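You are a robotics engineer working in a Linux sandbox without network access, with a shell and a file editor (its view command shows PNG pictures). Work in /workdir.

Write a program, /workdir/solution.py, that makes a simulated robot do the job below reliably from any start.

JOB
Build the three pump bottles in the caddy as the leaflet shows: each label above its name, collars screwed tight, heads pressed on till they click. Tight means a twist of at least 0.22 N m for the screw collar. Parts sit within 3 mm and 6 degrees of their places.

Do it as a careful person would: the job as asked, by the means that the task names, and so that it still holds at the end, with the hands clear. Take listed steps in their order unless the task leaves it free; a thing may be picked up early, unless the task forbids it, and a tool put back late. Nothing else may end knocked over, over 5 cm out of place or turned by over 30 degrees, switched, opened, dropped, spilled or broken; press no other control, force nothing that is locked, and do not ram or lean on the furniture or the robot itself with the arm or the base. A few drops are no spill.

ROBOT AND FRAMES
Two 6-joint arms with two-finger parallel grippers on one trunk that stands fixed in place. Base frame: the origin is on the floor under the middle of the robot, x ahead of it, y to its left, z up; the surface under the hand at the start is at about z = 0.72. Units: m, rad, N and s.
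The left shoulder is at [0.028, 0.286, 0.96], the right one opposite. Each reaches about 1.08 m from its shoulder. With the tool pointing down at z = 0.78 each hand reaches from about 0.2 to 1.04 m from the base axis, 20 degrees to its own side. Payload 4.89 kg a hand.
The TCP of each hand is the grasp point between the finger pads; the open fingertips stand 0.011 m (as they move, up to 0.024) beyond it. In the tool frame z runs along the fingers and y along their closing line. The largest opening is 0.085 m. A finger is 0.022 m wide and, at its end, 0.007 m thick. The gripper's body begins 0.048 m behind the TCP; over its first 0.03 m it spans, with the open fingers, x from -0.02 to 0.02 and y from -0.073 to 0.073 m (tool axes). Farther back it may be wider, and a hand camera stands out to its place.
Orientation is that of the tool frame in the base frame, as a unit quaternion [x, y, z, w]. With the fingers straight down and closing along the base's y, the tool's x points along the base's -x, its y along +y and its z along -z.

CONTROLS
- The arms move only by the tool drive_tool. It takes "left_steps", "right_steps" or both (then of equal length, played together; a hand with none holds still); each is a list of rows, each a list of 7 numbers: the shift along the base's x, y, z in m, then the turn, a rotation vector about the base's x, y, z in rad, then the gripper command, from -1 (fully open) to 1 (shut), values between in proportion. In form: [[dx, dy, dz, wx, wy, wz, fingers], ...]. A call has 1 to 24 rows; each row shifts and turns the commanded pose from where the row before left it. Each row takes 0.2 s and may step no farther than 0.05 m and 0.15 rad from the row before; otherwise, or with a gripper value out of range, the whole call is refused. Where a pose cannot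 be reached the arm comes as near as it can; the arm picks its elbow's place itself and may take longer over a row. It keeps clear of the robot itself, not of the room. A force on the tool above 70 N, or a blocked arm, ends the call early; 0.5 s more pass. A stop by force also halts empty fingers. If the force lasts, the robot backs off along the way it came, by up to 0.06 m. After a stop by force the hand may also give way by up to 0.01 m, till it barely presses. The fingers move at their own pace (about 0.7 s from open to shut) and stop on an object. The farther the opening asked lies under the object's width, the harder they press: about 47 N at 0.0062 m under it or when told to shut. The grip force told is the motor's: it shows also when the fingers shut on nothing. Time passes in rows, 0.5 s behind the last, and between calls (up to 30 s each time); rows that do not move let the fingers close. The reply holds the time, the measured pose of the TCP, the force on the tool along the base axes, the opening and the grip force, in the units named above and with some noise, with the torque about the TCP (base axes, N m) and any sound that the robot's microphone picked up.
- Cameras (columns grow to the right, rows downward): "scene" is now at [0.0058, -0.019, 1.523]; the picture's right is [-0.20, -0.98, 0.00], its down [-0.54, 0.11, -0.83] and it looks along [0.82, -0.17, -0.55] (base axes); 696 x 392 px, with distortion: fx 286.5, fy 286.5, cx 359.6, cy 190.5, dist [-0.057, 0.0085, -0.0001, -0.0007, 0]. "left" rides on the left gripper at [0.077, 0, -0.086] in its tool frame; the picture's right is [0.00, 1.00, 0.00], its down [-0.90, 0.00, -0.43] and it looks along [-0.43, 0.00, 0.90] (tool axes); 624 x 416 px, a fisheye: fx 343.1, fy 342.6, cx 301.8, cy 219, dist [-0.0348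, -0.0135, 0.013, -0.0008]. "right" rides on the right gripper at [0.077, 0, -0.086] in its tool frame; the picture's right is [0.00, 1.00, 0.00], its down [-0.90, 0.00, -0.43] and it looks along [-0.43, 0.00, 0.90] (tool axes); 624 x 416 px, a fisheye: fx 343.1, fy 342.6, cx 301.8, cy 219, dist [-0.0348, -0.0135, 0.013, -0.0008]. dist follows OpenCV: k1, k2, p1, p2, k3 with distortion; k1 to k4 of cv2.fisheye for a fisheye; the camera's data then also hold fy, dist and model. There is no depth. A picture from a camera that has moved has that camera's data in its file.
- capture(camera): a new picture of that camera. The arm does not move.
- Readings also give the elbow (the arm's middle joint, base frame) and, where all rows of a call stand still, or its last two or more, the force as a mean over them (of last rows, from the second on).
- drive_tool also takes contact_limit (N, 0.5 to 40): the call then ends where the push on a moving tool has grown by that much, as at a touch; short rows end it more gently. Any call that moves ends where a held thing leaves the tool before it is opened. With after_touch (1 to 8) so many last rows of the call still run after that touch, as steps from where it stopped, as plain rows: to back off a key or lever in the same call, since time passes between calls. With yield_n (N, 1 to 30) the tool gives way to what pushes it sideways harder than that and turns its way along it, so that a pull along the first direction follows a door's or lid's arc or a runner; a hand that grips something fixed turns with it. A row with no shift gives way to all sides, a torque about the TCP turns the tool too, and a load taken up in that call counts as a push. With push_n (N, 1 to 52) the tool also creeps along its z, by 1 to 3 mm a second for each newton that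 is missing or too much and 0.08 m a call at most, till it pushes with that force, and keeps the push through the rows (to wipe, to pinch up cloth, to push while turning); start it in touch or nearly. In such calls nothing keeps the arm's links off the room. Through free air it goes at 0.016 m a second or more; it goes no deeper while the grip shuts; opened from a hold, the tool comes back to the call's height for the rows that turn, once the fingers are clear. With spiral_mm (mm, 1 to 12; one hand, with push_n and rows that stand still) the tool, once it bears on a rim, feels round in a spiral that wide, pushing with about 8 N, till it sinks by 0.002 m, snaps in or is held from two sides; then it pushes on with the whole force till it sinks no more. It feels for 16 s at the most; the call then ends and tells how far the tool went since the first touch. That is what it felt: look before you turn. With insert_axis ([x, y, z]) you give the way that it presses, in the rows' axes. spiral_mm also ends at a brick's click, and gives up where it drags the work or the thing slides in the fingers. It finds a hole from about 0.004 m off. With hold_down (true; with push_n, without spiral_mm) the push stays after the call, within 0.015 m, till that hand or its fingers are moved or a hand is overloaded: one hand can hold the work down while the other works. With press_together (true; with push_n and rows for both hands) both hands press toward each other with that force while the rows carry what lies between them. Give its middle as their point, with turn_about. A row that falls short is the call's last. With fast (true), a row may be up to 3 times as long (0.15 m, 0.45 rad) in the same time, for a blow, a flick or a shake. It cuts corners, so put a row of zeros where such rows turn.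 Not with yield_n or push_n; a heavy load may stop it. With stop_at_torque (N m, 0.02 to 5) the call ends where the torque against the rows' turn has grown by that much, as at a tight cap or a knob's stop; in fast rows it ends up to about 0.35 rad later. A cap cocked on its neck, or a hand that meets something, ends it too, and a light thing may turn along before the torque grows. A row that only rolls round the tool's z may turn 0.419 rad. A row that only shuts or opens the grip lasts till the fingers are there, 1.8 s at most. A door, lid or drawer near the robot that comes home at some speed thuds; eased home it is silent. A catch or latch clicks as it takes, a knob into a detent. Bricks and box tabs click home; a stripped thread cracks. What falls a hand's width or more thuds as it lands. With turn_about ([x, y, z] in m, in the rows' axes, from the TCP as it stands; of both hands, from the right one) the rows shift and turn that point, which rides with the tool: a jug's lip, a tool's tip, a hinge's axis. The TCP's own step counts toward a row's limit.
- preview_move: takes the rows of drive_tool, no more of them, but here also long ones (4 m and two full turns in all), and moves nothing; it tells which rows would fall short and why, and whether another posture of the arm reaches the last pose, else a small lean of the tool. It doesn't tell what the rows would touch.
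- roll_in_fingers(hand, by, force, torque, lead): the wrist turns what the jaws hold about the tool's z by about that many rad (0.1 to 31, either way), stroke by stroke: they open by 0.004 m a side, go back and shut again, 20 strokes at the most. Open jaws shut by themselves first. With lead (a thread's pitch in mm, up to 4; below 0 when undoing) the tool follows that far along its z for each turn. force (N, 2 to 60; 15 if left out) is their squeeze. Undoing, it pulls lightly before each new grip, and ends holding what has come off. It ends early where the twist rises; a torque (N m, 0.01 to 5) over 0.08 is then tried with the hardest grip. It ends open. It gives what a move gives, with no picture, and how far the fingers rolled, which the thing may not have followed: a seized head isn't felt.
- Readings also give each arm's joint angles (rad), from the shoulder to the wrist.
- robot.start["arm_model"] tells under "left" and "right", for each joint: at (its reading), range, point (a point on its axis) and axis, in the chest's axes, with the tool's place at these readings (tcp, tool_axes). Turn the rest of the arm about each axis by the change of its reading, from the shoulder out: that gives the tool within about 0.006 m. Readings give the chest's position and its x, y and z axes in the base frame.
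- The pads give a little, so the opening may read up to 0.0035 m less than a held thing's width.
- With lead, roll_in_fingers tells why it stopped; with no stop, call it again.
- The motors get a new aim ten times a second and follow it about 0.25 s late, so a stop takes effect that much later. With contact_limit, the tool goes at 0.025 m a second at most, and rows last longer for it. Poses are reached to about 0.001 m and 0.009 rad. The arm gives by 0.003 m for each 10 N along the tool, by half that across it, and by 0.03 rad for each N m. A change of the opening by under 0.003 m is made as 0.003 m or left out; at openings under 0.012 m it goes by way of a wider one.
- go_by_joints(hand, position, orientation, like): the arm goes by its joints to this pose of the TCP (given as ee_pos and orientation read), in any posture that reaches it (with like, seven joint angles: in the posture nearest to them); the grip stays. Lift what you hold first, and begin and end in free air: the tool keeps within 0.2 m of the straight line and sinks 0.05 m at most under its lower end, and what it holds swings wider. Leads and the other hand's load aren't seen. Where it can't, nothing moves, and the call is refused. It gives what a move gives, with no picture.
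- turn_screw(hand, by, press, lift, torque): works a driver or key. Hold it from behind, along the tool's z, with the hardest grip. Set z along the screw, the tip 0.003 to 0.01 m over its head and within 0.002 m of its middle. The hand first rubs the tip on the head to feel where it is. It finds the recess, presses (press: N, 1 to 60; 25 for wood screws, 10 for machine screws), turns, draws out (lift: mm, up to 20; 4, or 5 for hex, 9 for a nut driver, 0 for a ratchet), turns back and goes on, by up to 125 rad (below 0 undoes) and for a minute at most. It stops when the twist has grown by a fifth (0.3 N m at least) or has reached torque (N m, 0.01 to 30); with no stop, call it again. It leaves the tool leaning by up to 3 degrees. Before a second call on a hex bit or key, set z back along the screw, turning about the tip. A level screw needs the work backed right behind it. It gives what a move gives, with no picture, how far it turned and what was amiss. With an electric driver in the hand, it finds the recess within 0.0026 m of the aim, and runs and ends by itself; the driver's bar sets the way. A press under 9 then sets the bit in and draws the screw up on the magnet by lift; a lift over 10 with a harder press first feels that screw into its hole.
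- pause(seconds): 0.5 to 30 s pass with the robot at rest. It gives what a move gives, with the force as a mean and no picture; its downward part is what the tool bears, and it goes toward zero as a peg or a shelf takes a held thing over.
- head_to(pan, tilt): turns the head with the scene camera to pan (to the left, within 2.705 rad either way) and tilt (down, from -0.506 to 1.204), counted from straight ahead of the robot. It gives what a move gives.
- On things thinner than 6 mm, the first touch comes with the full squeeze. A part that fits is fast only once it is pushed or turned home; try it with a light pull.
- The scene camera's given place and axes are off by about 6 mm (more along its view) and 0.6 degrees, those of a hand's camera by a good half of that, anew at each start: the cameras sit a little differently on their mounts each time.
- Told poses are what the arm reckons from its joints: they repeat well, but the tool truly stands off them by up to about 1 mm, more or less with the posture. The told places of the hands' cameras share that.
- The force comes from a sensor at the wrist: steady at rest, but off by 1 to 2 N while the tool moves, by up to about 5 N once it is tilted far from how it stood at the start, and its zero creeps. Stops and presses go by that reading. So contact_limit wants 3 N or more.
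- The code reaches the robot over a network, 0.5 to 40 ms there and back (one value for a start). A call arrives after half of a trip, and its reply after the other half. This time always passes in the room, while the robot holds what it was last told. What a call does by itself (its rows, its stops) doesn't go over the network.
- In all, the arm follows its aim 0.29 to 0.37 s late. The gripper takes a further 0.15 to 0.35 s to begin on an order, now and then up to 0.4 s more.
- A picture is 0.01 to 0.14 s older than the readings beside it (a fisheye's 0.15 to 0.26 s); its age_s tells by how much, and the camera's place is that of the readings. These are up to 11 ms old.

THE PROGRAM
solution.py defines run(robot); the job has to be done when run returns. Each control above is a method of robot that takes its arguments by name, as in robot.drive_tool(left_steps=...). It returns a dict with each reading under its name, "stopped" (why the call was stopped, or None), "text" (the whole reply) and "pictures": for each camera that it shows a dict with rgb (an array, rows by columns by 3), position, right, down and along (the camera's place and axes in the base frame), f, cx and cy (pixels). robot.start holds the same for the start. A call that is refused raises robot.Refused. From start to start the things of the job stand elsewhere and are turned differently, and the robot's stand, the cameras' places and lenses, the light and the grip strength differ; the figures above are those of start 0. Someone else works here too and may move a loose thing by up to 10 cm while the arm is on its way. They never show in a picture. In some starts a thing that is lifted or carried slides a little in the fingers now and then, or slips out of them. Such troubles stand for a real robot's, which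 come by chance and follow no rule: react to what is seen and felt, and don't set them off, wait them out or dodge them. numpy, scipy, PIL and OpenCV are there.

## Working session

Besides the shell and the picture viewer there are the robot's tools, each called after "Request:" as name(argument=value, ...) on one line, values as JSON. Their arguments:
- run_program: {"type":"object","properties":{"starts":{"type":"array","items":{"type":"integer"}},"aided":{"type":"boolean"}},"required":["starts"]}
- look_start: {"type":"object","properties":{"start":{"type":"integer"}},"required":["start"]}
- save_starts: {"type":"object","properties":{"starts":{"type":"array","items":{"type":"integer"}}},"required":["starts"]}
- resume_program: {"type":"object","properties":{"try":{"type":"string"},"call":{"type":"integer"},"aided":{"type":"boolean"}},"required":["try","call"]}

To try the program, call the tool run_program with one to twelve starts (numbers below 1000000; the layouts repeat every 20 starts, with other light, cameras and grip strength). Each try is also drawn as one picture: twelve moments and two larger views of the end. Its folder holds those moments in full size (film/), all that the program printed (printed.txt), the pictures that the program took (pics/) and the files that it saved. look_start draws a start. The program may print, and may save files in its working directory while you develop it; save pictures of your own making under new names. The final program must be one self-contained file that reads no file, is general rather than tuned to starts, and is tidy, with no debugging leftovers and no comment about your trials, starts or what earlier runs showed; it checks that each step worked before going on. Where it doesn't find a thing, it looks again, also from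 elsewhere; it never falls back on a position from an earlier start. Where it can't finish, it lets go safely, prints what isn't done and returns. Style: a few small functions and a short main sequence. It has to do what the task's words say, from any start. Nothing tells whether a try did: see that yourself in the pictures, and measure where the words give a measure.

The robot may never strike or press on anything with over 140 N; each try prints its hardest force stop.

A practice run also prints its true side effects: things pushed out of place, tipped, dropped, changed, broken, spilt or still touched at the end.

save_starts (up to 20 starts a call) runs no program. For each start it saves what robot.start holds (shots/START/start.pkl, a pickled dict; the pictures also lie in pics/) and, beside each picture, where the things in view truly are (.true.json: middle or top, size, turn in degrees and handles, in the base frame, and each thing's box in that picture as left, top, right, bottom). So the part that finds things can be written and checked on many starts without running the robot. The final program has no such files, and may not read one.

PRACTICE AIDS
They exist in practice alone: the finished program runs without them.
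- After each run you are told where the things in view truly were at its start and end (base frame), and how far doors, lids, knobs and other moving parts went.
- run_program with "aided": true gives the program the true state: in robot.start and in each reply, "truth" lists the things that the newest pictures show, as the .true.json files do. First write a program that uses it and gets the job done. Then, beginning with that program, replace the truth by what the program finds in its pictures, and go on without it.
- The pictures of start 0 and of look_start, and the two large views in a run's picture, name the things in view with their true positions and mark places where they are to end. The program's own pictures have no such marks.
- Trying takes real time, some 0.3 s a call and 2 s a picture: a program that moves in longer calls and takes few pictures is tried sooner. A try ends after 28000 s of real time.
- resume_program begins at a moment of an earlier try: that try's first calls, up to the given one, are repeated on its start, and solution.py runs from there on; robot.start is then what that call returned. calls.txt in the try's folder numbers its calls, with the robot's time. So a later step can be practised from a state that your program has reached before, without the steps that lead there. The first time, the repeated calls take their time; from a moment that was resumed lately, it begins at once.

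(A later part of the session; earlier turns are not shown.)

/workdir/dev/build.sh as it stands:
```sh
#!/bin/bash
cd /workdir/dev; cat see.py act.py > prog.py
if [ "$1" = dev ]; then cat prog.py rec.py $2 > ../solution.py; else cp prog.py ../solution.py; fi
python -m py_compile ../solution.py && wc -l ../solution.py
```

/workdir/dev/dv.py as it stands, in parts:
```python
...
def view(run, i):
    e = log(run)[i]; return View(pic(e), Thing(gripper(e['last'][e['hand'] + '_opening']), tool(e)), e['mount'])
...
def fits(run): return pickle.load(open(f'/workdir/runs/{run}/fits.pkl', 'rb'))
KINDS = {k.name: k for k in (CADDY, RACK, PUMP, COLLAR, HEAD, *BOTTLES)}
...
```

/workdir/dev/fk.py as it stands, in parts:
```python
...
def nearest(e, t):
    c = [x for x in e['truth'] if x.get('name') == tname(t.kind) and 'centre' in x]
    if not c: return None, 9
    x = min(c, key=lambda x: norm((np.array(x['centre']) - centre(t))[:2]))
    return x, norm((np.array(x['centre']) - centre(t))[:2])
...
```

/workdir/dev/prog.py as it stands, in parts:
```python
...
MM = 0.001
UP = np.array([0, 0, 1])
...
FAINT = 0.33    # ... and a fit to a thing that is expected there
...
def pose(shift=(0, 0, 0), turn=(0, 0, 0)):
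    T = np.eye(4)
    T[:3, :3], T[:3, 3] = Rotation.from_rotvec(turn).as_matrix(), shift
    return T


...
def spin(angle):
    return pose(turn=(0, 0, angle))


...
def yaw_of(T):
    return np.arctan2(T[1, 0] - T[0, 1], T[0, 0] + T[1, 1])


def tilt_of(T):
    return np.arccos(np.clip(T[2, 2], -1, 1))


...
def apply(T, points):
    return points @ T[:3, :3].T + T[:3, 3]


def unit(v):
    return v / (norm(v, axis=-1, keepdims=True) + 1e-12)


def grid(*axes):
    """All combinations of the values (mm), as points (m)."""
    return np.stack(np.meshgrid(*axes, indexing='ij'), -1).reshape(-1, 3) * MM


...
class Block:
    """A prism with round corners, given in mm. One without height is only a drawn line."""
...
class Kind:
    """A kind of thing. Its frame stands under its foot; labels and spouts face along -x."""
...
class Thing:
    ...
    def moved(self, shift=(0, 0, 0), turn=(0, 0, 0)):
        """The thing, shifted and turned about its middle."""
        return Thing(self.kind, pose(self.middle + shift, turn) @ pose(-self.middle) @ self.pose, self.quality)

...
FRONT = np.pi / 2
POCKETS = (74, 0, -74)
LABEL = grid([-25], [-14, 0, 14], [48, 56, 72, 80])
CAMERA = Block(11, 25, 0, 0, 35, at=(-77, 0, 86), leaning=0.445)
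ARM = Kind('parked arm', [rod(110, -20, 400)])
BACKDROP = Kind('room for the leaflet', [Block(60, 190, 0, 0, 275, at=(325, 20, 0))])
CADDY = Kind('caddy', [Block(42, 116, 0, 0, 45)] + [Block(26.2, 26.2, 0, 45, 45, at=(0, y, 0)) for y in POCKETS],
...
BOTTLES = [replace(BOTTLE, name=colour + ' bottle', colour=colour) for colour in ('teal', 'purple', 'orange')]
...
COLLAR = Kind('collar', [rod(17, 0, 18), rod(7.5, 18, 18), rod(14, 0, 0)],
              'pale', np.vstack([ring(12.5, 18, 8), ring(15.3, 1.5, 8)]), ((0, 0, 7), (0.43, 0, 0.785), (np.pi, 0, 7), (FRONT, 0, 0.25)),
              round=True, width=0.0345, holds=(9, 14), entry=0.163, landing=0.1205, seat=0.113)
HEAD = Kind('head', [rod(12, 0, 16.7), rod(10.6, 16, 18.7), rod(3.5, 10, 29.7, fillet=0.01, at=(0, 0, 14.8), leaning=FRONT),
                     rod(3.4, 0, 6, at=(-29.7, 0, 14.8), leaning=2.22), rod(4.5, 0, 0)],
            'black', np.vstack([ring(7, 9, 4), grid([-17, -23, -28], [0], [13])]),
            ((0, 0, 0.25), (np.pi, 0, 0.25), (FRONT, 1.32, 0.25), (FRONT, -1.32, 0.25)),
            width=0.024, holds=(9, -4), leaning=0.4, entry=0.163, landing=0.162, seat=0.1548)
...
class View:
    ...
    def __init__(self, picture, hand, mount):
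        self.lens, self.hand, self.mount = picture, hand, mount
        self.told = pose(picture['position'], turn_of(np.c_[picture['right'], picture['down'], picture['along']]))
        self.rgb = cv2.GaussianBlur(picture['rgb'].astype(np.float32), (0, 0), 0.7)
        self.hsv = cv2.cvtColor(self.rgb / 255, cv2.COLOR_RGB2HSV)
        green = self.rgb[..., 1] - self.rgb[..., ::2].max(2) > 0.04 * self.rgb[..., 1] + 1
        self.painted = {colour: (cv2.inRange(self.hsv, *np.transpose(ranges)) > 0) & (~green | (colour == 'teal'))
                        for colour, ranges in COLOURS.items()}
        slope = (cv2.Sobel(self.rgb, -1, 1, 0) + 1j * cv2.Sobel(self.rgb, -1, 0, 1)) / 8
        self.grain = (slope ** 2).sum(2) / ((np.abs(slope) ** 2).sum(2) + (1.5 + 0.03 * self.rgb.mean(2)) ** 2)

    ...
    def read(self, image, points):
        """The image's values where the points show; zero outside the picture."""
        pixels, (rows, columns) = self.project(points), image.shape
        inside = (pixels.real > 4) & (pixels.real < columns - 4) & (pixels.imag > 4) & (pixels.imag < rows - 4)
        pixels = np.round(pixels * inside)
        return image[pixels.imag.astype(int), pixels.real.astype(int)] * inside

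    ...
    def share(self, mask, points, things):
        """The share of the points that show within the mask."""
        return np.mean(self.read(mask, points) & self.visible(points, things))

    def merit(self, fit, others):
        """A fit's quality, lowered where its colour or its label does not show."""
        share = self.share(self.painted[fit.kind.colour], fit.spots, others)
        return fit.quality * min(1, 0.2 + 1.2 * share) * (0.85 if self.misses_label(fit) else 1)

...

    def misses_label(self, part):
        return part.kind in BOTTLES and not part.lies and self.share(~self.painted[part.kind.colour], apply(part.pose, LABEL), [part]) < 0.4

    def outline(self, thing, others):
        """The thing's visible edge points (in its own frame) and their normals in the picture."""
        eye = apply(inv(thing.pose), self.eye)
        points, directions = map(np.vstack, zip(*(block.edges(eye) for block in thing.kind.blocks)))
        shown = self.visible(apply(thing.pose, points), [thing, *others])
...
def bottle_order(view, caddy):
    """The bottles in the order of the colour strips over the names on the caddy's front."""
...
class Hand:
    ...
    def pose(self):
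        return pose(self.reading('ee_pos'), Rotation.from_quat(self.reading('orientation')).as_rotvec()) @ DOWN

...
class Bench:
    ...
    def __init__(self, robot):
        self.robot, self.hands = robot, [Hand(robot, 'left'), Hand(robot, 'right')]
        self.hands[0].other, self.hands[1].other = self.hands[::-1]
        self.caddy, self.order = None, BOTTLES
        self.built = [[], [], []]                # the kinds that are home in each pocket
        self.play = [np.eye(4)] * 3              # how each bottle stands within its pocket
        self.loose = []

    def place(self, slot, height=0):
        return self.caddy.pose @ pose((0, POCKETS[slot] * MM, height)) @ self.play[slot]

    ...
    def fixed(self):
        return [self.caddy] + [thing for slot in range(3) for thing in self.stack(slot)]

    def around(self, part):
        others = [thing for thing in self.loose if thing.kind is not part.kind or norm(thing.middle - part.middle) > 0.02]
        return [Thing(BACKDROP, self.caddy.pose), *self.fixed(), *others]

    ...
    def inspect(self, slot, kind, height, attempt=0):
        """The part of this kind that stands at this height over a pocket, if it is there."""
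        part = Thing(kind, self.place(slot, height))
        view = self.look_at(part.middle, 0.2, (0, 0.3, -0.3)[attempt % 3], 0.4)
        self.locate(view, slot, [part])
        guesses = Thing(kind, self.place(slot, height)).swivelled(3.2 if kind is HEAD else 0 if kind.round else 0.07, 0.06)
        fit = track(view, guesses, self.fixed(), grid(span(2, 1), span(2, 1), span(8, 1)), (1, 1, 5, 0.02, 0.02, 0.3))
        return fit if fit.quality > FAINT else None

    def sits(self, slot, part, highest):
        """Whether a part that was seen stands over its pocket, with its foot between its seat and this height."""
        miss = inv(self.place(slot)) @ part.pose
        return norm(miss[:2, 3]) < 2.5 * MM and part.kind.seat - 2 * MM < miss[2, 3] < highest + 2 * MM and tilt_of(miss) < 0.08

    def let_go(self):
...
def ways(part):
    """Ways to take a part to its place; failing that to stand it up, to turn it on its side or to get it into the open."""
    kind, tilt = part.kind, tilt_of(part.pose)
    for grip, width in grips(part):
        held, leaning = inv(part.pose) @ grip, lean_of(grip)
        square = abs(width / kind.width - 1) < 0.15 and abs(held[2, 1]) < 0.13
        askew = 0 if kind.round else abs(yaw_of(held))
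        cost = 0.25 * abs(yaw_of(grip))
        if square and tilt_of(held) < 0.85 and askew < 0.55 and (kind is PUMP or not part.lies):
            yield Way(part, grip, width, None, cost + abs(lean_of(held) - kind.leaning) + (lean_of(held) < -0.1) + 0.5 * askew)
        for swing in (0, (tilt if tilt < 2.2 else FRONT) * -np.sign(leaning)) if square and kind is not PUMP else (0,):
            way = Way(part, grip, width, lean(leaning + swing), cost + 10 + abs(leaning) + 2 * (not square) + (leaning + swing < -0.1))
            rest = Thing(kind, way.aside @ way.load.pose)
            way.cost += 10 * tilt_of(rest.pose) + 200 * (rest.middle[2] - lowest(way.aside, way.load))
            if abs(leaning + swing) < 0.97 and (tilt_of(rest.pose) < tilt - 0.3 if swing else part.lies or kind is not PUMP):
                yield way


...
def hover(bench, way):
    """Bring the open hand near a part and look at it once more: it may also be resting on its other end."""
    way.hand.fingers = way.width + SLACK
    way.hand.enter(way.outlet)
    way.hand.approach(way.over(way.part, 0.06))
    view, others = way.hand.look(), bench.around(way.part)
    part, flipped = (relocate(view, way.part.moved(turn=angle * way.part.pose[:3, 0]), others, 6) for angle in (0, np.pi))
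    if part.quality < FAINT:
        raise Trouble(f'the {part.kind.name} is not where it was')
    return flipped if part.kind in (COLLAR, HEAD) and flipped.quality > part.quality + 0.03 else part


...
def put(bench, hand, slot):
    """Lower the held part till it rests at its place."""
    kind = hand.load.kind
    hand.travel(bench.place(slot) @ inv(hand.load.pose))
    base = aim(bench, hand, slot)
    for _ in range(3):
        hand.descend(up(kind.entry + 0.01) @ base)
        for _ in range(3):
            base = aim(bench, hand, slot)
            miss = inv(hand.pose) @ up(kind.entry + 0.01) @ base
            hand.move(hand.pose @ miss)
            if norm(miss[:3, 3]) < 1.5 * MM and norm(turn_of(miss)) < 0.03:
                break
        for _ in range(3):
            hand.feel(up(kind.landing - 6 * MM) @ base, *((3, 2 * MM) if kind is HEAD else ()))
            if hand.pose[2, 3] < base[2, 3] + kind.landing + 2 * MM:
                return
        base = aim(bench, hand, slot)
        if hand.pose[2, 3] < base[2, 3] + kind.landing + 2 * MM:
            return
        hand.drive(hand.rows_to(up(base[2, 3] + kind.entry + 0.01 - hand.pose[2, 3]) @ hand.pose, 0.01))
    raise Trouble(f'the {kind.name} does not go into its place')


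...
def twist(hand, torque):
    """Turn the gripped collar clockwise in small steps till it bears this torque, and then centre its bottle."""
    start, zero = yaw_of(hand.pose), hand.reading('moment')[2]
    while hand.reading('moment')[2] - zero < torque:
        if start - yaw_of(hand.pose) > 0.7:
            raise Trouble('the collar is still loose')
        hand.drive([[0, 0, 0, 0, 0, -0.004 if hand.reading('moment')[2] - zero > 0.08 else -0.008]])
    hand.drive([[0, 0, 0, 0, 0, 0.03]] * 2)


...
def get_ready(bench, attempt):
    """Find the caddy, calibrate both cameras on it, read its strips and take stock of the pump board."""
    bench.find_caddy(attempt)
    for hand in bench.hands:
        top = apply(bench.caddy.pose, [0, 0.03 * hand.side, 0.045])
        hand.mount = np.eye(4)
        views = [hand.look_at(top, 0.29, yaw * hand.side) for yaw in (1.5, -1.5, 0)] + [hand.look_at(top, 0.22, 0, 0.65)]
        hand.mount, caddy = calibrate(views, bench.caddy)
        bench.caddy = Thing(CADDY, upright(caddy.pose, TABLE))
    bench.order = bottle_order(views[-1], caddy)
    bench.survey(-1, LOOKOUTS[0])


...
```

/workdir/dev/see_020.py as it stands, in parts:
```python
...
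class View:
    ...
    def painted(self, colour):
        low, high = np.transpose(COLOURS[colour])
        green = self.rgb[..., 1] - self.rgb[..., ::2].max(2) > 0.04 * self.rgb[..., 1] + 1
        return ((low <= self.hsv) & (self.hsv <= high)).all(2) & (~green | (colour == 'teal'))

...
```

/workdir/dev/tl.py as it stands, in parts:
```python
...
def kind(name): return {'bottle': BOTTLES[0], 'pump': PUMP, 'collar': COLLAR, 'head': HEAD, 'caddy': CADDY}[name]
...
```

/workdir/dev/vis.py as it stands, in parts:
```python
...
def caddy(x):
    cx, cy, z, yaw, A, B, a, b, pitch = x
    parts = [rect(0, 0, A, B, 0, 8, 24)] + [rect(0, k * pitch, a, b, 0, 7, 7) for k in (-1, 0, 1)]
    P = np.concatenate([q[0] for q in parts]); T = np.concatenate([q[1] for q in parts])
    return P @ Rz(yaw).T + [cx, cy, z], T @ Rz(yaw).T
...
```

```bash
cd /workdir; cat dev/fk.py; cat dev/rec.py; cat dev/x4.py; cat dev/t4.py; cat dev/t9.py
```

```text
from dv import *
import glob, os
class Fake:
    start = {}
    class Refused(Exception): pass
def bench_at(run, i):
    e = log(run)[i]; S = fits(run)[1]
    st = [s for s in S if s['call'] <= e['call']][-1]
    if st['caddy'] is None: st = S[1]
    b = Bench(Fake()); b.caddy = Thing(CADDY, st['caddy']); b.play = list(st['play']); b.built = [[KINDS[k] for k in ks] for ks in st['built']]
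    return b, st
def tname(kind): return {'pump board': 'pump board'}.get(kind.name) or NAMES[kind.name.split()[-1]]
def centre(t): return (t.shell.min(0) + t.shell.max(0)) / 2
def nearest(e, t):
    c = [x for x in e['truth'] if x.get('name') == tname(t.kind) and 'centre' in x]
    if not c: return None, 9
    x = min(c, key=lambda x: norm((np.array(x['centre']) - centre(t))[:2]))
    return x, norm((np.array(x['centre']) - centre(t))[:2])
def show(t): return '%s %s head %.0f tilt %.0f q %.2f' % (t.kind.name, (centre(t) * 1e3).round(), np.degrees(heading_of(t.pose)), np.degrees(tilt_of(t.pose)), t.quality)


# ======== development recorder (not part of the final program)
import pickle, sys, time, traceback
LOG, FITS, EV = [], [], open('ev.txt', 'w', buffering=1)
def _stack(): return [f.name for f in traceback.extract_stack()[:-2] if f.name not in ('<lambda>', '<genexpr>', '<listcomp>', '<module>', 'run', '_run', '_run_code', '_run_module_as_main', 'build', 'persist', 'wrapped', 'call', 'track', 'identify')][-5:]
class _Robot:
    def __init__(s, r): s._r, s.start, s.Refused, s.n, s.t, s.truth = r, r.start, r.Refused, 0, 0, None
    def __getattr__(s, name):
        def call(**kw):
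            o = getattr(s._r, name)(**kw); s.n += 1; s.t = o.get('time', s.t)
            if name == 'capture': s.truth = o.get('truth')
            elif name not in ('pause', 'preview_move'):
                h = kw.get('hand') or ('left' if 'left_steps' in kw else 'right')
                extra = [l[:110] for l in o['text'].split('\n') if not l.startswith(('time', 'left_', 'right_', 'chest', 'head pan', 'left joints', 'right joints'))]
                print(s.n, s.t, '/'.join(_stack()[-3:]), h[0], len(kw.get(h + '_steps', [])), o.get(h + '_ee_pos'), o.get(h + '_opening'), o.get(h + '_ft_force'), (o.get(h + '_moment') or [0] * 3)[2], extra or '', file=EV)
            return o
        return call
_look = Hand.look
def look(self):
    v = _look(self); p = dict(v.lens); p['png'] = cv2.imencode('.png', p.pop('rgb'))[1]; v.index = len(LOG)
    LOG.append(dict(tag='/'.join(_stack()), call=self.robot.n, hand=self.name, pic=p, mount=self.mount, last={k: x for k, x in self.reply.items() if k not in ('pictures', 'truth')}, truth=self.robot.truth))
    print(self.robot.n, 'PIC', v.index, LOG[-1]['tag'], file=EV)
    return v
Hand.look = look
def _spy(f):
    def wrapped(view, *a, **k):
        t0 = time.process_time(); r = f(view, *a, **k)
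        for t in (r if isinstance(r, list) else [r]):
            FITS.append(dict(pic=view.index, fn=f.__name__, by=_stack()[-1], kind=t.kind.name, pose=t.pose, q=t.quality))
            print('      fit', view.index, f.__name__, _stack()[-1], t.kind.name, (t.pose[:3, 3] * 1e3).round(1), 'yaw %.1f tilt %.1f q %.2f  %.1fs' % (np.degrees(heading_of(t.pose)), np.degrees(tilt_of(t.pose)), t.quality, time.process_time() - t0), file=EV)
        return r
    return wrapped
_track, _identify = _spy(track), _spy(identify)
track0, identify0 = track, identify
def track(*a, **k): return (track0 if sys._getframe(1).f_code.co_name in ('identify', 'relocate') else _track)(*a, **k)
def identify(*a, **k): return (_identify if sys._getframe(1).f_code.co_name == 'examine' else identify0)(*a, **k)
search, relocate = _spy(search), _spy(relocate)
_plan = plan
def plan(bench, part, slot):
    t0 = time.process_time(); way = _plan(bench, part, slot)
    s = way and '%s yaw %.0f lean %.2f w %.1f z %.1f cost %.1f' % (way.hand.name, np.degrees(yaw_of(way.grip)), lean_of(way.grip), way.width * 1e3, way.grip[2, 3] * 1e3, way.cost)
    if way and way.aside is not None:
        s += ' ASIDE lean %.2f yaw %.0f -> tilt %.0f' % (lean_of(way.end), np.degrees(yaw_of(way.end)), np.degrees(tilt_of(way.end @ way.load.pose)))
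    tt = [t for t in bench.robot.truth or [] if 'centre' in t and norm(np.array(t['centre'][:2]) - part.middle[:2]) < 0.04 and 'board' not in t['name']]
    print('PLAN', bench.robot.n, part.kind.name, (part.middle * 1e3).round(), 'tilt %.0f' % np.degrees(tilt_of(part.pose)), s, '%.0fs' % (time.process_time() - t0), [(t['centre'], t['yaw'], t.get('tilt')) for t in tt], file=EV)
    return way
def _init(self, *a): Exception.__init__(self, *a); print('TROUBLE', a, '/'.join(_stack()), file=EV)
Trouble.__init__ = _init
_persist, STATES = persist, []
def persist(bench, step, *a):
    STATES.append(dict(call=bench.robot.n, step=step.__name__, args=[getattr(x, 'name', x) for x in a], mounts=[h.mount for h in bench.hands], caddy=bench.caddy and bench.caddy.pose, play=list(bench.play), built=[[k.name for k in b] for b in bench.built]))
    print('STEP', bench.robot.n, step.__name__, STATES[-1]['args'], file=EV)
    return _persist(bench, step, *a)
_run = run
def run(robot):
    try: _run(_Robot(robot))
    finally: pickle.dump(LOG, open('log.pkl', 'wb')); pickle.dump((FITS, STATES), open('fits.pkl', 'wb'))

# ======== practice only: parts are let fall on purpose to exercise the recovery
ODDS = {'head': 0.8, 'pump': 0.3, 'collar': 0.3, 'bottle': 0.25}
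TRIES = 5
_put, _done, _rng = put, set(), []
def put(bench, hand, slot):
    kind = hand.load.kind
    if not _rng: _rng.append(np.random.default_rng(int(abs(bench.robot.start['pictures']['scene']['position'][0]) * 1e7) + 1))
    rng = _rng[0]
    if (kind, slot) not in _done:
        _done.add((kind, slot))
        if rng.random() < ODDS[kind.name.split()[-1]]:
            top = raised(hand.outlet, hand.load); end = raised(bench.place(slot) @ inv(hand.load.pose), hand.load)
            lift = hand.rows_to(hand.outlet, 0.025) + rows_between(hand.outlet, top, 0.025)
            rows = lift[:int(rng.integers(3, len(lift) + 1))] if rng.random() < 0.7 else lift + rows_between(top, end, 0.04)[:int(rng.integers(1, 4))]
            hand.other.park(); hand.drive(rows + rows_between(np.eye(4), pose(turn=rng.normal(size=3) * 0.2), 1)); hand.outlet = None
            hand.release()
            raise Trouble('INJECTED DROP of %s at %s' % (kind.name, hand.pose[:3, 3].round(3)))
    return _put(bench, hand, slot)
from dv import *
import glob, os
# close looks on logged parts
runs = [os.path.basename(d) for d in sorted(glob.glob('/workdir/runs/020_*'))][int(sys.argv[1])::2]
for run in runs:
    out=[]
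    for i, e in enumerate(log(run)):
        if e['tag'].endswith('find/look_at'):
            f = [f for f in fits(run)[0] if f['pic'] == i]
            if not f: continue
            f=f[-1]; K = KINDS[f['kind']]; v = view(run, i); t0 = time.time()
            r = identify(v, Thing(K, f['pose']).middle, resting(K), [], 8); name = K.name.split()[-1]
            tt=truths(e, name)
            if not tt: continue
            T, t = min(tt, key=lambda t: norm(t[0][:3, 3] - r.pose[:3, 3]))
            dy=0 if K.round else (np.degrees(yaw_of(r.pose) - yaw_of(T))+180)%360-180
            err=(r.pose - T)[:3, 3] * 1e3
            bad = abs(dy)>6 or abs(np.degrees(tilt_of(r.pose))-(t.get('tilt') or 0))>8 or r.quality<.45 or v.misses_label(r) or norm(err)>6
            print('BAD' if bad else 'ok', run[4:], i, name, err.round(1), 'yaw %.0f tilt %.0f/%d q %.2f (was %.2f) %.1fs' % (dy, np.degrees(tilt_of(r.pose)), t.get('tilt') or 0, r.quality, f['q'], time.time() - t0), v.misses_label(r))
from fk import *
import prog
def reach_model(self, *goals):
    for g in goals:
        w = self.wrist(pose((0.02, 0, 0)) @ g)[1]
        if np.hypot(np.sqrt(max(np.hypot(w[0] - 0.06, w[1] - 0.42 * self.side) ** 2 - 0.134 ** 2, 0)), w[2] - 0.96) > 0.817 or abs(yaw_of(g)) > 2.7: return False
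    return True
Hand.reaches = reach_model
Hand.pose = property(lambda self: self.home)
def scene(cx, cy, built):
    b = Bench(Fake()); b.caddy = Thing(CADDY, pose((cx, cy, TABLE))); b.built = built
    rack = Thing(RACK, pose((cx + 0.066, cy - 0.246, TABLE)))
    b.loose = [rack] + [Thing(HEAD, rack.pose @ pose((-0.085, y, 0.009))) for y in (-0.062, 0, 0.062)][:3 - sum(HEAD in k for k in built)]
    b.loose += [Thing(PUMP, rack.pose @ pose((0, y, 0.015))) for y in (-0.062, 0, 0.062)][:3 - sum(PUMP in k for k in built)]
    b.loose += [Thing(COLLAR, pose((cx - 0.035, cy + 0.246 + y, TABLE + 0.009))) for y in (-0.062, 0, 0.062)][:3 - sum(COLLAR in k for k in built)]
    b.loose += [Thing(k, pose((cx + 0.06, cy + 0.246 + y, TABLE + 0.009))) for k, y in zip(BOTTLES, (-0.072, 0, 0.072)) if not any(k in x for x in built)]
    return b
def tell(way):
    if not way: return None
    s = '%s yaw %.0f lean %.2f w %.1f z %.1f cost %.1f' % (way.hand.name, np.degrees(yaw_of(way.grip)), lean_of(way.grip), way.width * 1e3, way.grip[2, 3] * 1e3, way.cost)
    if way.aside is not None:
        r = Thing(way.part.kind, way.end @ way.load.pose); s += ' ASIDE lean %.2f yaw %.0f -> tilt %.0f drop %.0f' % (lean_of(way.end), np.degrees(yaw_of(way.end)), np.degrees(tilt_of(r.pose)), (r.shell[:, 2].min() - TABLE) * 1e3)
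    return s
if __name__ == '__main__':
    for cx, cy in ((0.69, 0.02), (0.74, -0.13), (0.74, 0.07)):
        built = [[], [], []]
        for kinds in (BOTTLES, [PUMP] * 3, [COLLAR] * 3, [HEAD] * 3):
            for slot, kind in enumerate(kinds):
                b = scene(cx, cy, built); t0 = time.time()
                if slot != 1: print(cx, cy, slot, kind.name, tell(plan(b, [t for t in b.loose if t.kind is kind][-1], slot)), '%.1fs' % (time.time() - t0))
                built[slot].append(kind)
```

```bash
cd /workdir/dev; cp see.py see_023.py; cp act.py act_023.py
python - <<'EOF'
import re
s = open('see.py').read()
s = s.replace("""LABEL = grid([-25], [-14, 0, 14], [48, 56, 72, 80])
""", """LABEL = grid([-25], [-14, 0, 14], [48, 56, 72, 80])
BARE_WALL = grid([-25], [-14, 0, 14], [38, 90])
""")
s = s.replace("""BACKDROP = Kind('room for the leaflet', [Block(60, 190, 0, 0, 275, at=(325, 20, 0))])""",
"""BACKDROP = Kind('room for the leaflet', [Block(40, 235, 0, 0, 300, at=(241, 25, -18), leaning=-0.47)])""")
s = s.replace("""    def misses_label(self, part):
        return part.kind in BOTTLES and not part.lies and self.share(~self.painted[part.kind.colour], apply(part.pose, LABEL), [part]) < 0.4
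""", """    def misses_label(self, part):
        \"\"\"Whether the part is a standing bottle whose front does not show a label, which is whiter than its wall.\"\"\"
        if part.kind not in BOTTLES or part.lies:
            return False
        wall = np.median(self.read(self.whiteness, apply(part.pose, BARE_WALL)))
        return self.share(self.whiteness > 1.32 * wall, apply(part.pose, LABEL), [part]) < 0.5
""")
s = s.replace("""        self.hsv = cv2.cvtColor(self.rgb / 255, cv2.COLOR_RGB2HSV)
""", """        self.hsv, self.whiteness = cv2.cvtColor(self.rgb / 255, cv2.COLOR_RGB2HSV), self.rgb.min(2)
""")
open('see.py', 'w').write(s)
EOF
cat see.py act.py > prog.py; cat dv.py; ls /workdir/runs | wc -l; ls /workdir/runs | tail -30 | tr '\n' ' '
```

```text
import sys; sys.path.insert(0, '/workdir/dev')
from lg import *
from prog import *
import time
np.set_printoptions(precision=2, suppress=True, linewidth=170)
def tool(e):
    h = e['hand']; return pose(e['last'][h + '_ee_pos'], Rotation.from_quat(e['last'][h + '_orientation']).as_rotvec()) @ DOWN
def view(run, i):
    e = log(run)[i]; return View(pic(e), Thing(gripper(e['last'][e['hand'] + '_opening']), tool(e)), e['mount'])
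@functools.lru_cache(50)
def fits(run): return pickle.load(open(f'/workdir/runs/{run}/fits.pkl', 'rb'))
KINDS = {k.name: k for k in (CADDY, RACK, PUMP, COLLAR, HEAD, *BOTTLES)}
NAMES = {'bottle':'refill bottle','pump':'dip tube pump','collar':'screw collar','head':'pump head','caddy':'shower caddy'}
HEIGHT = {'bottle': .113, 'pump': .14, 'collar': .018, 'head': .019, 'caddy': .045}
def truths(e, name):
    out = []
    for t in e['truth'] or []:
        if t.get('name') == NAMES[name] and 'size' in t:
            T = pose([*t['centre'][:2], (t['foot_top_z'][0] + t['foot_top_z'][1] + 2 * t['centre'][2]) / 4 - HEIGHT[name] / 2], [0, 0, np.radians(t['yaw'] + 90)])
            if name == 'head': T = T @ pose([0.012, 0, 0])
            out.append((T, t))
    return out
def overlay(v, things, others=(), sc=3, size=None, centre=None):
    im = cv2.resize(v.lens['rgb'], None, fx=sc, fy=sc, interpolation=cv2.INTER_CUBIC); allp = []
    for t in things:
        P, n = v.outline(t, [o for o in others if o is not t]); px = (v.project(apply(t.pose, P)) + 0.5 + 0.5j) * sc; allp += list(px)
        for q in px: cv2.circle(im, (int(q.real), int(q.imag)), 1 if sc > 1 else 0, (255, 0, 0), -1)
    if size:
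        c = centre * sc if centre is not None else np.mean(allp) if allp else 0j
        im = cv2.getRectSubPix(im, (size, size), (float(c.real), float(c.imag)))
    return im[::-1, ::-1]
if __name__ == '__main__':   # dv.py scale cols run:pic[:kindfilter] ...
    ims, names = [], []
    for a in sys.argv[3:]:
        run, i, *k = a.split(':'); i = int(i); v = view(run, i)
        ts = [Thing(KINDS[f['kind']], f['pose']) for f in fits(run)[0] if f['pic'] == i and k and k[0] in f['kind']]
        ims.append(overlay(v, ts[-3:], sc=2, size=400) if k and ts else v.lens['rgb'][::-1, ::-1]); names.append(a[4:])
    mont(ims, '/workdir/pics/m.png', int(sys.argv[2]), float(sys.argv[1]), names)
64
020_start17 020_start18 020_start2 020_start20 020_start21 020_start24 020_start3 020_start39 020_start9 021_start1 021_start10 021_start4 021_start5 021_start7 021_start8 022_start1 023_start16 023_start2 024_start22 024_start23 024_start25 024_start26 024_start27 024_start28 024_start29 024_start30 024_start31 024_start32 024_start33 024_start34 
```

```bash
cd /workdir/dev; export OMP_NUM_THREADS=1 OPENBLAS_NUM_THREADS=1
cat > t11.py <<'EOF'
from fk import *
from collections import defaultdict
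runs = [os.path.basename(d) for d in sorted(glob.glob('/workdir/runs/02[034]_*'))]
R = defaultdict(list)
for run in runs:
    F = fits(run)[0]
    for i, e in enumerate(log(run)):
        tag = e['tag']
        where = 'examine' if ('examine' in tag or tag.endswith('find/look_at')) else 'inspect' if 'inspect' in tag else 'hover' if 'hover' in tag else None
        f = [f for f in F if f['pic'] == i and 'bottle' in f['kind'] and f['q'] > .4]
        if not where or not f: continue
        if where == 'inspect' and f[-1]['by'] != 'inspect': continue
        f = f[-1] if where != 'hover' else f[0]
        t = Thing(KINDS[f['kind']], f['pose'])
        x, d = nearest(e, t)
        if d > .01 or t.lies or (x.get('tilt') or 0) > 5: continue
        v = view(run, i)
        for k in range(4):
            u = Thing(t.kind, t.pose @ spin(k * FRONT))
            dy = (np.degrees(yaw_of(u.pose)) - x['yaw'] - 90 + 180) % 360 - 180
            facing = -u.pose[:3, 0] @ unit(v.eye - apply(u.pose, LABEL).mean(0))
            true = abs(dy) < 20
            miss = v.misses_label(u)
            R[where, true].append(miss)
            if true == miss and (not true or where != 'examine' or facing > .2): print(run, i, where, 'true' if true else 'false', 'facing %.2f' % facing, miss)
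for k in R: print(k, len(R[k]), np.mean(R[k]))
EOF
timeout 550 python t11.py
```

```text
020_start3 11 examine false facing -0.01 False
024_start25 37 inspect true facing -0.63 True
024_start26 24 hover true facing -0.13 True
('examine', np.True_) 87 0.034482758620689655
('examine', np.False_) 261 0.9961685823754789
('inspect', np.True_) 73 0.0136986301369863
('inspect', np.False_) 219 1.0
('hover', np.True_) 47 0.02127659574468085
('hover', np.False_) 141 1.0
```

```bash
cd /workdir/dev
python - <<'EOF'
s = open('see.py').read()
s = s.replace("""        return self.share(self.whiteness > 1.32 * wall, apply(part.pose, LABEL), [part]) < 0.5
""", """        return apply(inv(part.pose), self.eye)[0] > -0.05 or self.share(self.whiteness > 1.32 * wall, apply(part.pose, LABEL), [part]) < 0.5
""")
open('see.py', 'w').write(s)

s = open('act.py').read()
def rep(a, b, n=1):
    global s
    assert s.count(a) == n, (a, s.count(a))
    s = s.replace(a, b)
rep("self.caddy, self.order = None, BOTTLES\n", "self.caddy, self.backdrop, self.order = None, None, BOTTLES\n")
rep("[Thing(BACKDROP, self.caddy.pose), *self.fixed()", "[self.backdrop, *self.fixed()", 2)
rep("""    bench.order = bottle_order(views[-1], caddy)
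""", """    bench.order, bench.backdrop = bottle_order(views[-1], caddy), Thing(BACKDROP, bench.caddy.pose)
""")
rep("""        return fit if fit.quality > FAINT else None

    def sits(self, slot, part, highest):
        \"\"\"Whether a part that was seen stands over its pocket, with its foot between its seat and this height.\"\"\"
        miss = inv(self.place(slot)) @ part.pose
        return norm(miss[:2, 3]) < 2.5 * MM and part.kind.seat - 2 * MM < miss[2, 3] < highest + 2 * MM and tilt_of(miss) < 0.08
""", """        if fit.quality > FAINT:
            return fit.moved(turn=FRONT * UP * view.misses_label(fit))

    def sits(self, slot, part, highest):
        \"\"\"Whether a part that was seen stands over its pocket, with its foot between its seat and this height.\"\"\"
        miss = inv(self.place(slot)) @ part.pose
        return (norm(miss[:2, 3]) < 2.5 * MM and part.kind.seat - 2.5 * MM < miss[2, 3] < highest + 3 * MM and tilt_of(miss) < 0.08
                and (part.kind not in BOTTLES or abs(yaw_of(miss)) < 0.1))
""")
rep("kind.landing + 2 * MM:", "kind.landing + 3.5 * MM:", 2)
rep("""        cost = 0.25 * abs(yaw_of(grip))
        if square""", """        cost = 0.25 * abs(yaw_of(grip))
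        if kind not in (COLLAR, HEAD) and (abs(held[2, 1]) > 0.35 or width > 1.2 * max(kind.width, 0.017)):
            continue
        if square""")
rep("    return flipped if part.kind in (COLLAR, HEAD) and flipped.quality > part.quality + 0.03 else part\n",
    "    return flipped if part.kind in (COLLAR, HEAD) and view.merit(flipped, others) > view.merit(part, others) + 0.04 else part\n")
rep("start - yaw_of(hand.pose) > 0.7", "start - yaw_of(hand.pose) > 1")
open('act.py', 'w').write(s)
EOF
cat see.py act.py > prog.py
sed -i 's/b.caddy = Thing(CADDY, st\[.caddy.\]);/b.caddy = Thing(CADDY, st["caddy"]); b.backdrop = Thing(BACKDROP, S[1]["caddy"]);/' fk.py
sed -i 's/b.built = built$/b.built = built; b.backdrop = Thing(BACKDROP, b.caddy.pose)/' t9.py
cat > t12.py <<'EOF'
from fk import *
runs = [os.path.basename(d) for d in sorted(glob.glob('/workdir/runs/02[34]_*'))]
for run in runs[int(sys.argv[1])::2]:
    F = fits(run)[0]
    for i, e in enumerate(log(run)):
        if 'hover' not in e['tag']: continue
        f = [f for f in F if f['pic'] == i and f['kind'] in ('collar', 'head')]
        if len(f) < 2: continue
        a, b = (Thing(KINDS[g['kind']], g['pose'], g['q']) for g in f[:2])
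        x, d = nearest(e, a); v = view(run, i)
        ma, mb = v.merit(a, []), v.merit(b, [])
        tilt = (x or {}).get('tilt') or 0
        if abs(np.degrees(tilt_of(a.pose)) - tilt) > 40 or mb > ma - .05 or b.quality > a.quality - .03:
            print(run, i, a.kind.name, 'true tilt', tilt, 'd %.0f' % (d * 1e3), 'a: %.0f q%.2f m%.2f' % (np.degrees(tilt_of(a.pose)), a.quality, ma), 'b: %.0f q%.2f m%.2f' % (np.degrees(tilt_of(b.pose)), b.quality, mb))
EOF
export OMP_NUM_THREADS=1 OPENBLAS_NUM_THREADS=1; (python t12.py 0 > d1.txt &  python t12.py 1 > d2.txt; wait); cat d1.txt d2.txt
```

```text
024_start22 107 head true tilt 0 d 55 a: 0 q0.20 m0.04 b: 177 q0.17 m0.06
024_start25 96 collar true tilt 90 d 1 a: 90 q0.58 m0.46 b: 88 q0.45 m0.45
024_start25 113 head true tilt 0 d 1 a: 178 q0.63 m0.63 b: 0 q0.78 m0.78
024_start27 146 head true tilt 180 d 4 a: 178 q0.62 m0.62 b: 7 q0.58 m0.58
024_start27 152 head true tilt 180 d 2 a: 177 q0.57 m0.51 b: 0 q0.53 m0.53
024_start29 95 collar true tilt 160 d 1 a: 25 q0.47 m0.35 b: 158 q0.45 m0.45
024_start29 112 collar true tilt 161 d 1 a: 23 q0.49 m0.36 b: 161 q0.54 m0.54
024_start29 113 collar true tilt 161 d 1 a: 163 q0.63 m0.63 b: 19 q0.59 m0.59
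024_start29 119 collar true tilt 0 d 9000 a: 174 q0.75 m0.75 b: 0 q0.58 m0.58
024_start29 122 collar true tilt 90 d 1 a: 91 q0.55 m0.38 b: 90 q0.49 m0.45
024_start29 128 collar true tilt 90 d 1 a: 90 q0.62 m0.34 b: 91 q0.46 m0.46
024_start29 186 head true tilt 0 d 256 a: 175 q0.37 m0.37 b: 0 q0.34 m0.34
024_start28 153 collar true tilt 0 d 280 a: 89 q0.68 m0.68 b: 91 q0.71 m0.71
024_start32 150 collar true tilt 90 d 1 a: 91 q0.56 m0.38 b: 90 q0.44 m0.44
024_start32 158 collar true tilt 180 d 2 a: 174 q0.67 m0.67 b: 0 q0.70 m0.70
024_start32 159 collar true tilt 180 d 2 a: 0 q0.57 m0.29 b: 179 q0.60 m0.60
024_start32 174 collar true tilt 180 d 1 a: 173 q0.68 m0.68 b: 0 q0.72 m0.72
024_start32 175 collar true tilt 180 d 1 a: 0 q0.58 m0.38 b: 179 q0.63 m0.63
024_start32 176 collar true tilt 180 d 1 a: 174 q0.71 m0.71 b: 0 q0.69 m0.69
024_start32 179 collar true tilt 90 d 1 a: 90 q0.55 m0.37 b: 95 q0.39 m0.39
```

```bash
cd /workdir/dev; sed -i 's/view.merit(part, others) + 0.04/view.merit(part, others) + 0.05/' act.py; cat see.py act.py > prog.py; export OMP_NUM_THREADS=1 OPENBLAS_NUM_THREADS=1; cat t10.py; (python t9.py > d1.txt & timeout 500 python t10.py > d2.txt; wait); cat d1.txt; tail -50 d2.txt
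```

```text
from t9 import *
rng = np.random.default_rng(int(sys.argv[1])); kind = KINDS[sys.argv[2].replace('_', ' ')]; N = int(sys.argv[3])
def settle(t):
    c = [x for r in resting(t.kind) for g in r for x in g.swivelled(3.2 if len(r) == 1 else 0, 0.1)]
    g = min(c, key=lambda g: norm(turn_of(g.pose @ inv(t.pose))) if not t.kind.round else norm(g.pose[:3, 2] - t.pose[:3, 2]) + (abs(tilt_of(g.pose) - .43) < .01))
    return g.moved((*t.middle[:2], TABLE - g.shell[:, 2].min()))
ok = 0
for n in range(N):
    cx, cy = rng.choice([0.64, 0.69, 0.74]), rng.choice([-0.13, -0.08, -0.03, 0.02, 0.07]); slot = int(rng.integers(3))
    seq = [BOTTLES, [PUMP] * 3, [COLLAR] * 3, [HEAD] * 3]; k = [kind in s for s in seq].index(True)
    if k == 0: slot = BOTTLES.index(kind)
    built = [[s[i] for s in seq[:k + (i < slot)]] for i in range(3)]
    b = scene(cx, cy, built); b.loose.remove([t for t in b.loose if t.kind is kind][-1]); side = -1 if kind in (PUMP, HEAD) else 1
    while True:
        rests = resting(kind); r = rng.integers(1 if kind is PUMP else 0, len(rests)); t = rests[r][rng.integers(len(rests[r]))]
        if kind is COLLAR and r == 1: continue
        x, y = rng.uniform(-0.1, 0.14), rng.uniform(0.1, 0.36)
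        t = t.moved((cx + x, cy + side * y, TABLE - t.shell[:, 2].min())); 
        if not fits_between(t.middle[None] * [1, 1, 0] + [0, 0, TABLE + .004], b.loose[:1], 0.0): t = t.moved((0, 0, 0.009))
        if fits_between(t.shell, b.around(t) + [o for o in b.loose], -0.0005): break
    head = 'c %.2f %.2f slot %d at %.0f %.0f tilt %.0f heading %.0f:' % (cx, cy, slot, x * 1e3, y * 1e3, np.degrees(tilt_of(t.pose)), np.degrees(heading_of(t.pose))); out = []; t0 = time.time()
    for step in range(6):
        way = plan(b, t, slot); out.append(tell(way))
        if not way or way.aside is None: break
        t = settle(Thing(kind, way.end @ way.load.pose))
    good = bool(way and way.aside is None); ok += good
    print('ok ' if good else 'NO ', head, '%.0fs' % (time.time() - t0), [o and o.split(' cost')[0].replace('right', 'R').replace('left', 'L') + (' >' + o.split('ASIDE')[1] if 'ASIDE' in o else '') for o in out], flush=True)
print(ok, N)
0.69 0.02 0 teal bottle left yaw 0 lean 0.00 w 50.0 z 815.0 cost 0.0 0.2s
0.69 0.02 2 orange bottle left yaw 0 lean 0.00 w 50.0 z 815.0 cost 0.0 0.1s
0.69 0.02 0 pump right yaw 0 lean 0.00 w 13.8 z 865.0 cost 0.0 0.1s
0.69 0.02 2 pump right yaw 0 lean 0.00 w 13.8 z 865.0 cost 0.0 0.1s
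0.69 0.02 0 collar left yaw 0 lean 0.00 w 33.9 z 754.5 cost 0.0 0.2s
0.69 0.02 2 collar left yaw 0 lean 0.00 w 33.9 z 754.5 cost 0.0 0.1s
0.69 0.02 0 head right yaw 0 lean 0.45 w 23.9 z 757.0 cost 0.0 0.1s
0.69 0.02 2 head right yaw 0 lean 0.45 w 23.9 z 757.0 cost 0.0 0.1s
0.74 -0.13 0 teal bottle left yaw 0 lean 0.00 w 50.0 z 815.0 cost 0.0 0.1s
0.74 -0.13 2 orange bottle left yaw 0 lean 0.45 w 50.0 z 817.5 cost 0.5 0.3s
0.74 -0.13 0 pump right yaw 0 lean 0.00 w 13.8 z 865.0 cost 0.0 0.1s
0.74 -0.13 2 pump right yaw 0 lean 0.00 w 13.8 z 865.0 cost 0.0 0.1s
0.74 -0.13 0 collar left yaw 0 lean 0.00 w 33.9 z 754.5 cost 0.0 0.1s
0.74 -0.13 2 collar left yaw 0 lean 0.25 w 33.9 z 756.5 cost 0.2 0.6s
0.74 -0.13 0 head right yaw 0 lean 0.45 w 23.9 z 757.0 cost 0.0 0.1s
0.74 -0.13 2 head right yaw 0 lean 0.45 w 23.9 z 757.0 cost 0.0 0.1s
0.74 0.07 0 teal bottle left yaw 0 lean 0.00 w 50.0 z 815.0 cost 0.0 0.1s
0.74 0.07 2 orange bottle left yaw 0 lean 0.00 w 50.0 z 815.0 cost 0.0 0.1s
0.74 0.07 0 pump right yaw 0 lean 0.25 w 13.8 z 867.0 cost 0.2 0.6s
0.74 0.07 2 pump right yaw 0 lean 0.00 w 13.8 z 865.0 cost 0.0 0.1s
0.74 0.07 0 collar left yaw 0 lean 0.00 w 33.9 z 754.5 cost 0.0 0.2s
0.74 0.07 2 collar left yaw 0 lean 0.00 w 33.9 z 754.5 cost 0.0 0.2s
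0.74 0.07 0 head right yaw 0 lean 0.45 w 23.9 z 757.0 cost 0.0 0.1s
0.74 0.07 2 head right yaw 0 lean 0.45 w 23.9 z 757.0 cost 0.0 0.1sTraceback (most recent call last):
  File "/workdir/dev/t10.py", line 2, in <module>
    rng = np.random.default_rng(int(sys.argv[1])); kind = KINDS[sys.argv[2].replace('_', ' ')]; N = int(sys.argv[3])
                                    ~~~~~~~~^^^
IndexError: list index out of range
```

```bash
cd /workdir/dev; export OMP_NUM_THREADS=1 OPENBLAS_NUM_THREADS=1; (timeout 400 python t10.py 1 pump 14 > d1.txt & timeout 400 python t10.py 2 purple_bottle 10 > d2.txt; wait); cut -c1-210 d1.txt d2.txt
```

```text
ok  c 0.69 -0.03 slot 2 at -65 347 tilt 84 heading -15: 0s ['R yaw -15 lean 0.00 w 16.2 z 746.5 > lean 0.00 yaw -90 -> tilt 84 drop 0', 'R yaw -92 lean -0.96 w 13.8 z 745.7']
ok  c 0.64 -0.08 slot 2 at 99 206 tilt 84 heading 154: 1s ['R yaw 154 lean 0.45 w 16.2 z 758.0 > lean 0.45 yaw -90 -> tilt 84 drop 0', 'R yaw -92 lean -0.96 w 13.8 z 745.7']
ok  c 0.69 -0.03 slot 0 at 135 350 tilt 84 heading 180: 1s ['R yaw -0 lean -0.25 w 13.8 z 748.6 > lean -0.25 yaw 90 -> tilt 84 drop 0', 'R yaw -92 lean -0.96 w 13.8 z 745.7']
ok  c 0.69 -0.13 slot 2 at 27 219 tilt 84 heading 154: 0s ['R yaw 154 lean -0.96 w 13.8 z 754.7']
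ok  c 0.64 -0.08 slot 0 at -48 266 tilt 84 heading 0: 0s ['R yaw 0 lean 0.00 w 5.2 z 755.5 > lean 0.00 yaw -90 -> tilt 84 drop 0', 'R yaw -92 lean -0.96 w 13.8 z 745.7']
ok  c 0.64 0.07 slot 2 at 121 315 tilt 84 heading -149: 0s ['R yaw -149 lean 0.00 w 5.2 z 746.5 > lean 0.00 yaw -90 -> tilt 84 drop 0', 'R yaw -92 lean -0.96 w 13.8 z 745.7']
ok  c 0.69 0.07 slot 0 at -37 210 tilt 84 heading 180: 2s ['L yaw -0 lean 0.96 w 13.8 z 754.7']
NO  c 0.64 0.02 slot 0 at 57 212 tilt 84 heading -134: 1s [None]
NO  c 0.74 0.07 slot 0 at 94 189 tilt 84 heading -134: 0s [None]
ok  c 0.74 -0.03 slot 2 at -82 167 tilt 84 heading 51: 0s ['R yaw 51 lean 0.00 w 16.2 z 746.5 > lean 0.00 yaw -90 -> tilt 84 drop 0', 'R yaw -92 lean -0.96 w 13.8 z 745.7']
ok  c 0.64 0.07 slot 2 at -69 198 tilt 84 heading 61: 0s ['R yaw 61 lean 0.00 w 5.2 z 746.5 > lean 0.00 yaw -90 -> tilt 84 drop 0', 'R yaw -92 lean -0.96 w 13.8 z 745.7']
NO  c 0.74 -0.13 slot 1 at 90 297 tilt 84 heading -41: 3s [None]
NO  c 0.74 0.02 slot 1 at 66 230 tilt 84 heading 123: 0s [None]
NO  c 0.74 -0.03 slot 0 at 85 237 tilt 84 heading -10: 2s [None]
9 14
ok  c 0.74 -0.08 slot 1 at 58 246 tilt 90 heading -157: 1s ['L yaw 23 lean 0.65 w 50.0 z 759.0 > lean -0.92 yaw 46 -> tilt 0 drop 0', 'L yaw 46 lean 0.00 w 50.0 z 806.0']
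ok  c 0.64 -0.08 slot 1 at 61 210 tilt 90 heading 157: 1s ['L yaw -23 lean 0.65 w 50.0 z 759.0 > lean -0.92 yaw 46 -> tilt 0 drop 0', 'L yaw 46 lean 0.00 w 50.0 z 806.0']
ok  c 0.64 0.02 slot 1 at 104 268 tilt 0 heading 11: 0s ['L yaw -4 lean -0.25 w 57.4 z 808.0']
ok  c 0.74 -0.03 slot 1 at 114 260 tilt 0 heading -23: 0s ['L yaw -23 lean 0.00 w 50.0 z 806.0']
ok  c 0.64 0.07 slot 1 at -8 353 tilt 90 heading 111: 0s ['L yaw 111 lean -0.65 w 50.0 z 759.0 > lean 0.92 yaw -134 -> tilt 0 drop 0', 'L yaw 46 lean 0.00 w 50.0 z 806.0']
ok  c 0.74 0.02 slot 1 at -95 317 tilt 0 heading -149: 0s ['L yaw -149 lean 0.00 w 50.0 z 806.0']
ok  c 0.69 -0.13 slot 1 at 49 231 tilt 0 heading 11: 0s ['L yaw 11 lean 0.00 w 50.0 z 806.0']
ok  c 0.69 -0.03 slot 1 at 132 159 tilt 0 heading 0: 0s ['L yaw 0 lean 0.00 w 50.0 z 806.0']
ok  c 0.64 0.02 slot 1 at -97 177 tilt 0 heading -92: 0s ['L yaw -92 lean 0.00 w 50.0 z 806.0']
ok  c 0.74 -0.03 slot 1 at -98 138 tilt 90 heading -169: 1s ['L yaw 11 lean 0.65 w 50.0 z 759.0 > lean -0.92 yaw 46 -> tilt 0 drop 0', 'L yaw 46 lean 0.00 w 50.0 z 806.0']
10 10
```

```bash
cd /workdir/dev
python - <<'EOF'
s = open('act.py').read()
a = """        if kind not in (COLLAR, HEAD) and (abs(held[2, 1]) > 0.35 or width > 1.2 * max(kind.width, 0.017)):
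            continue
"""
b = """        if kind not in (COLLAR, HEAD) and (abs(held[2, 1]) > 0.35 or width > kind.width + 3 * MM):
            continue    # the fingers would swing it round
"""
assert a in s
open('act.py', 'w').write(s.replace(a, b))
EOF
./build.sh dev; cp prog.py prog_025.py; python -c "
import re
s=open('/workdir/solution.py').read(); print('INJECTED' in s)"
```

```text
1190 ../solution.py
False
```

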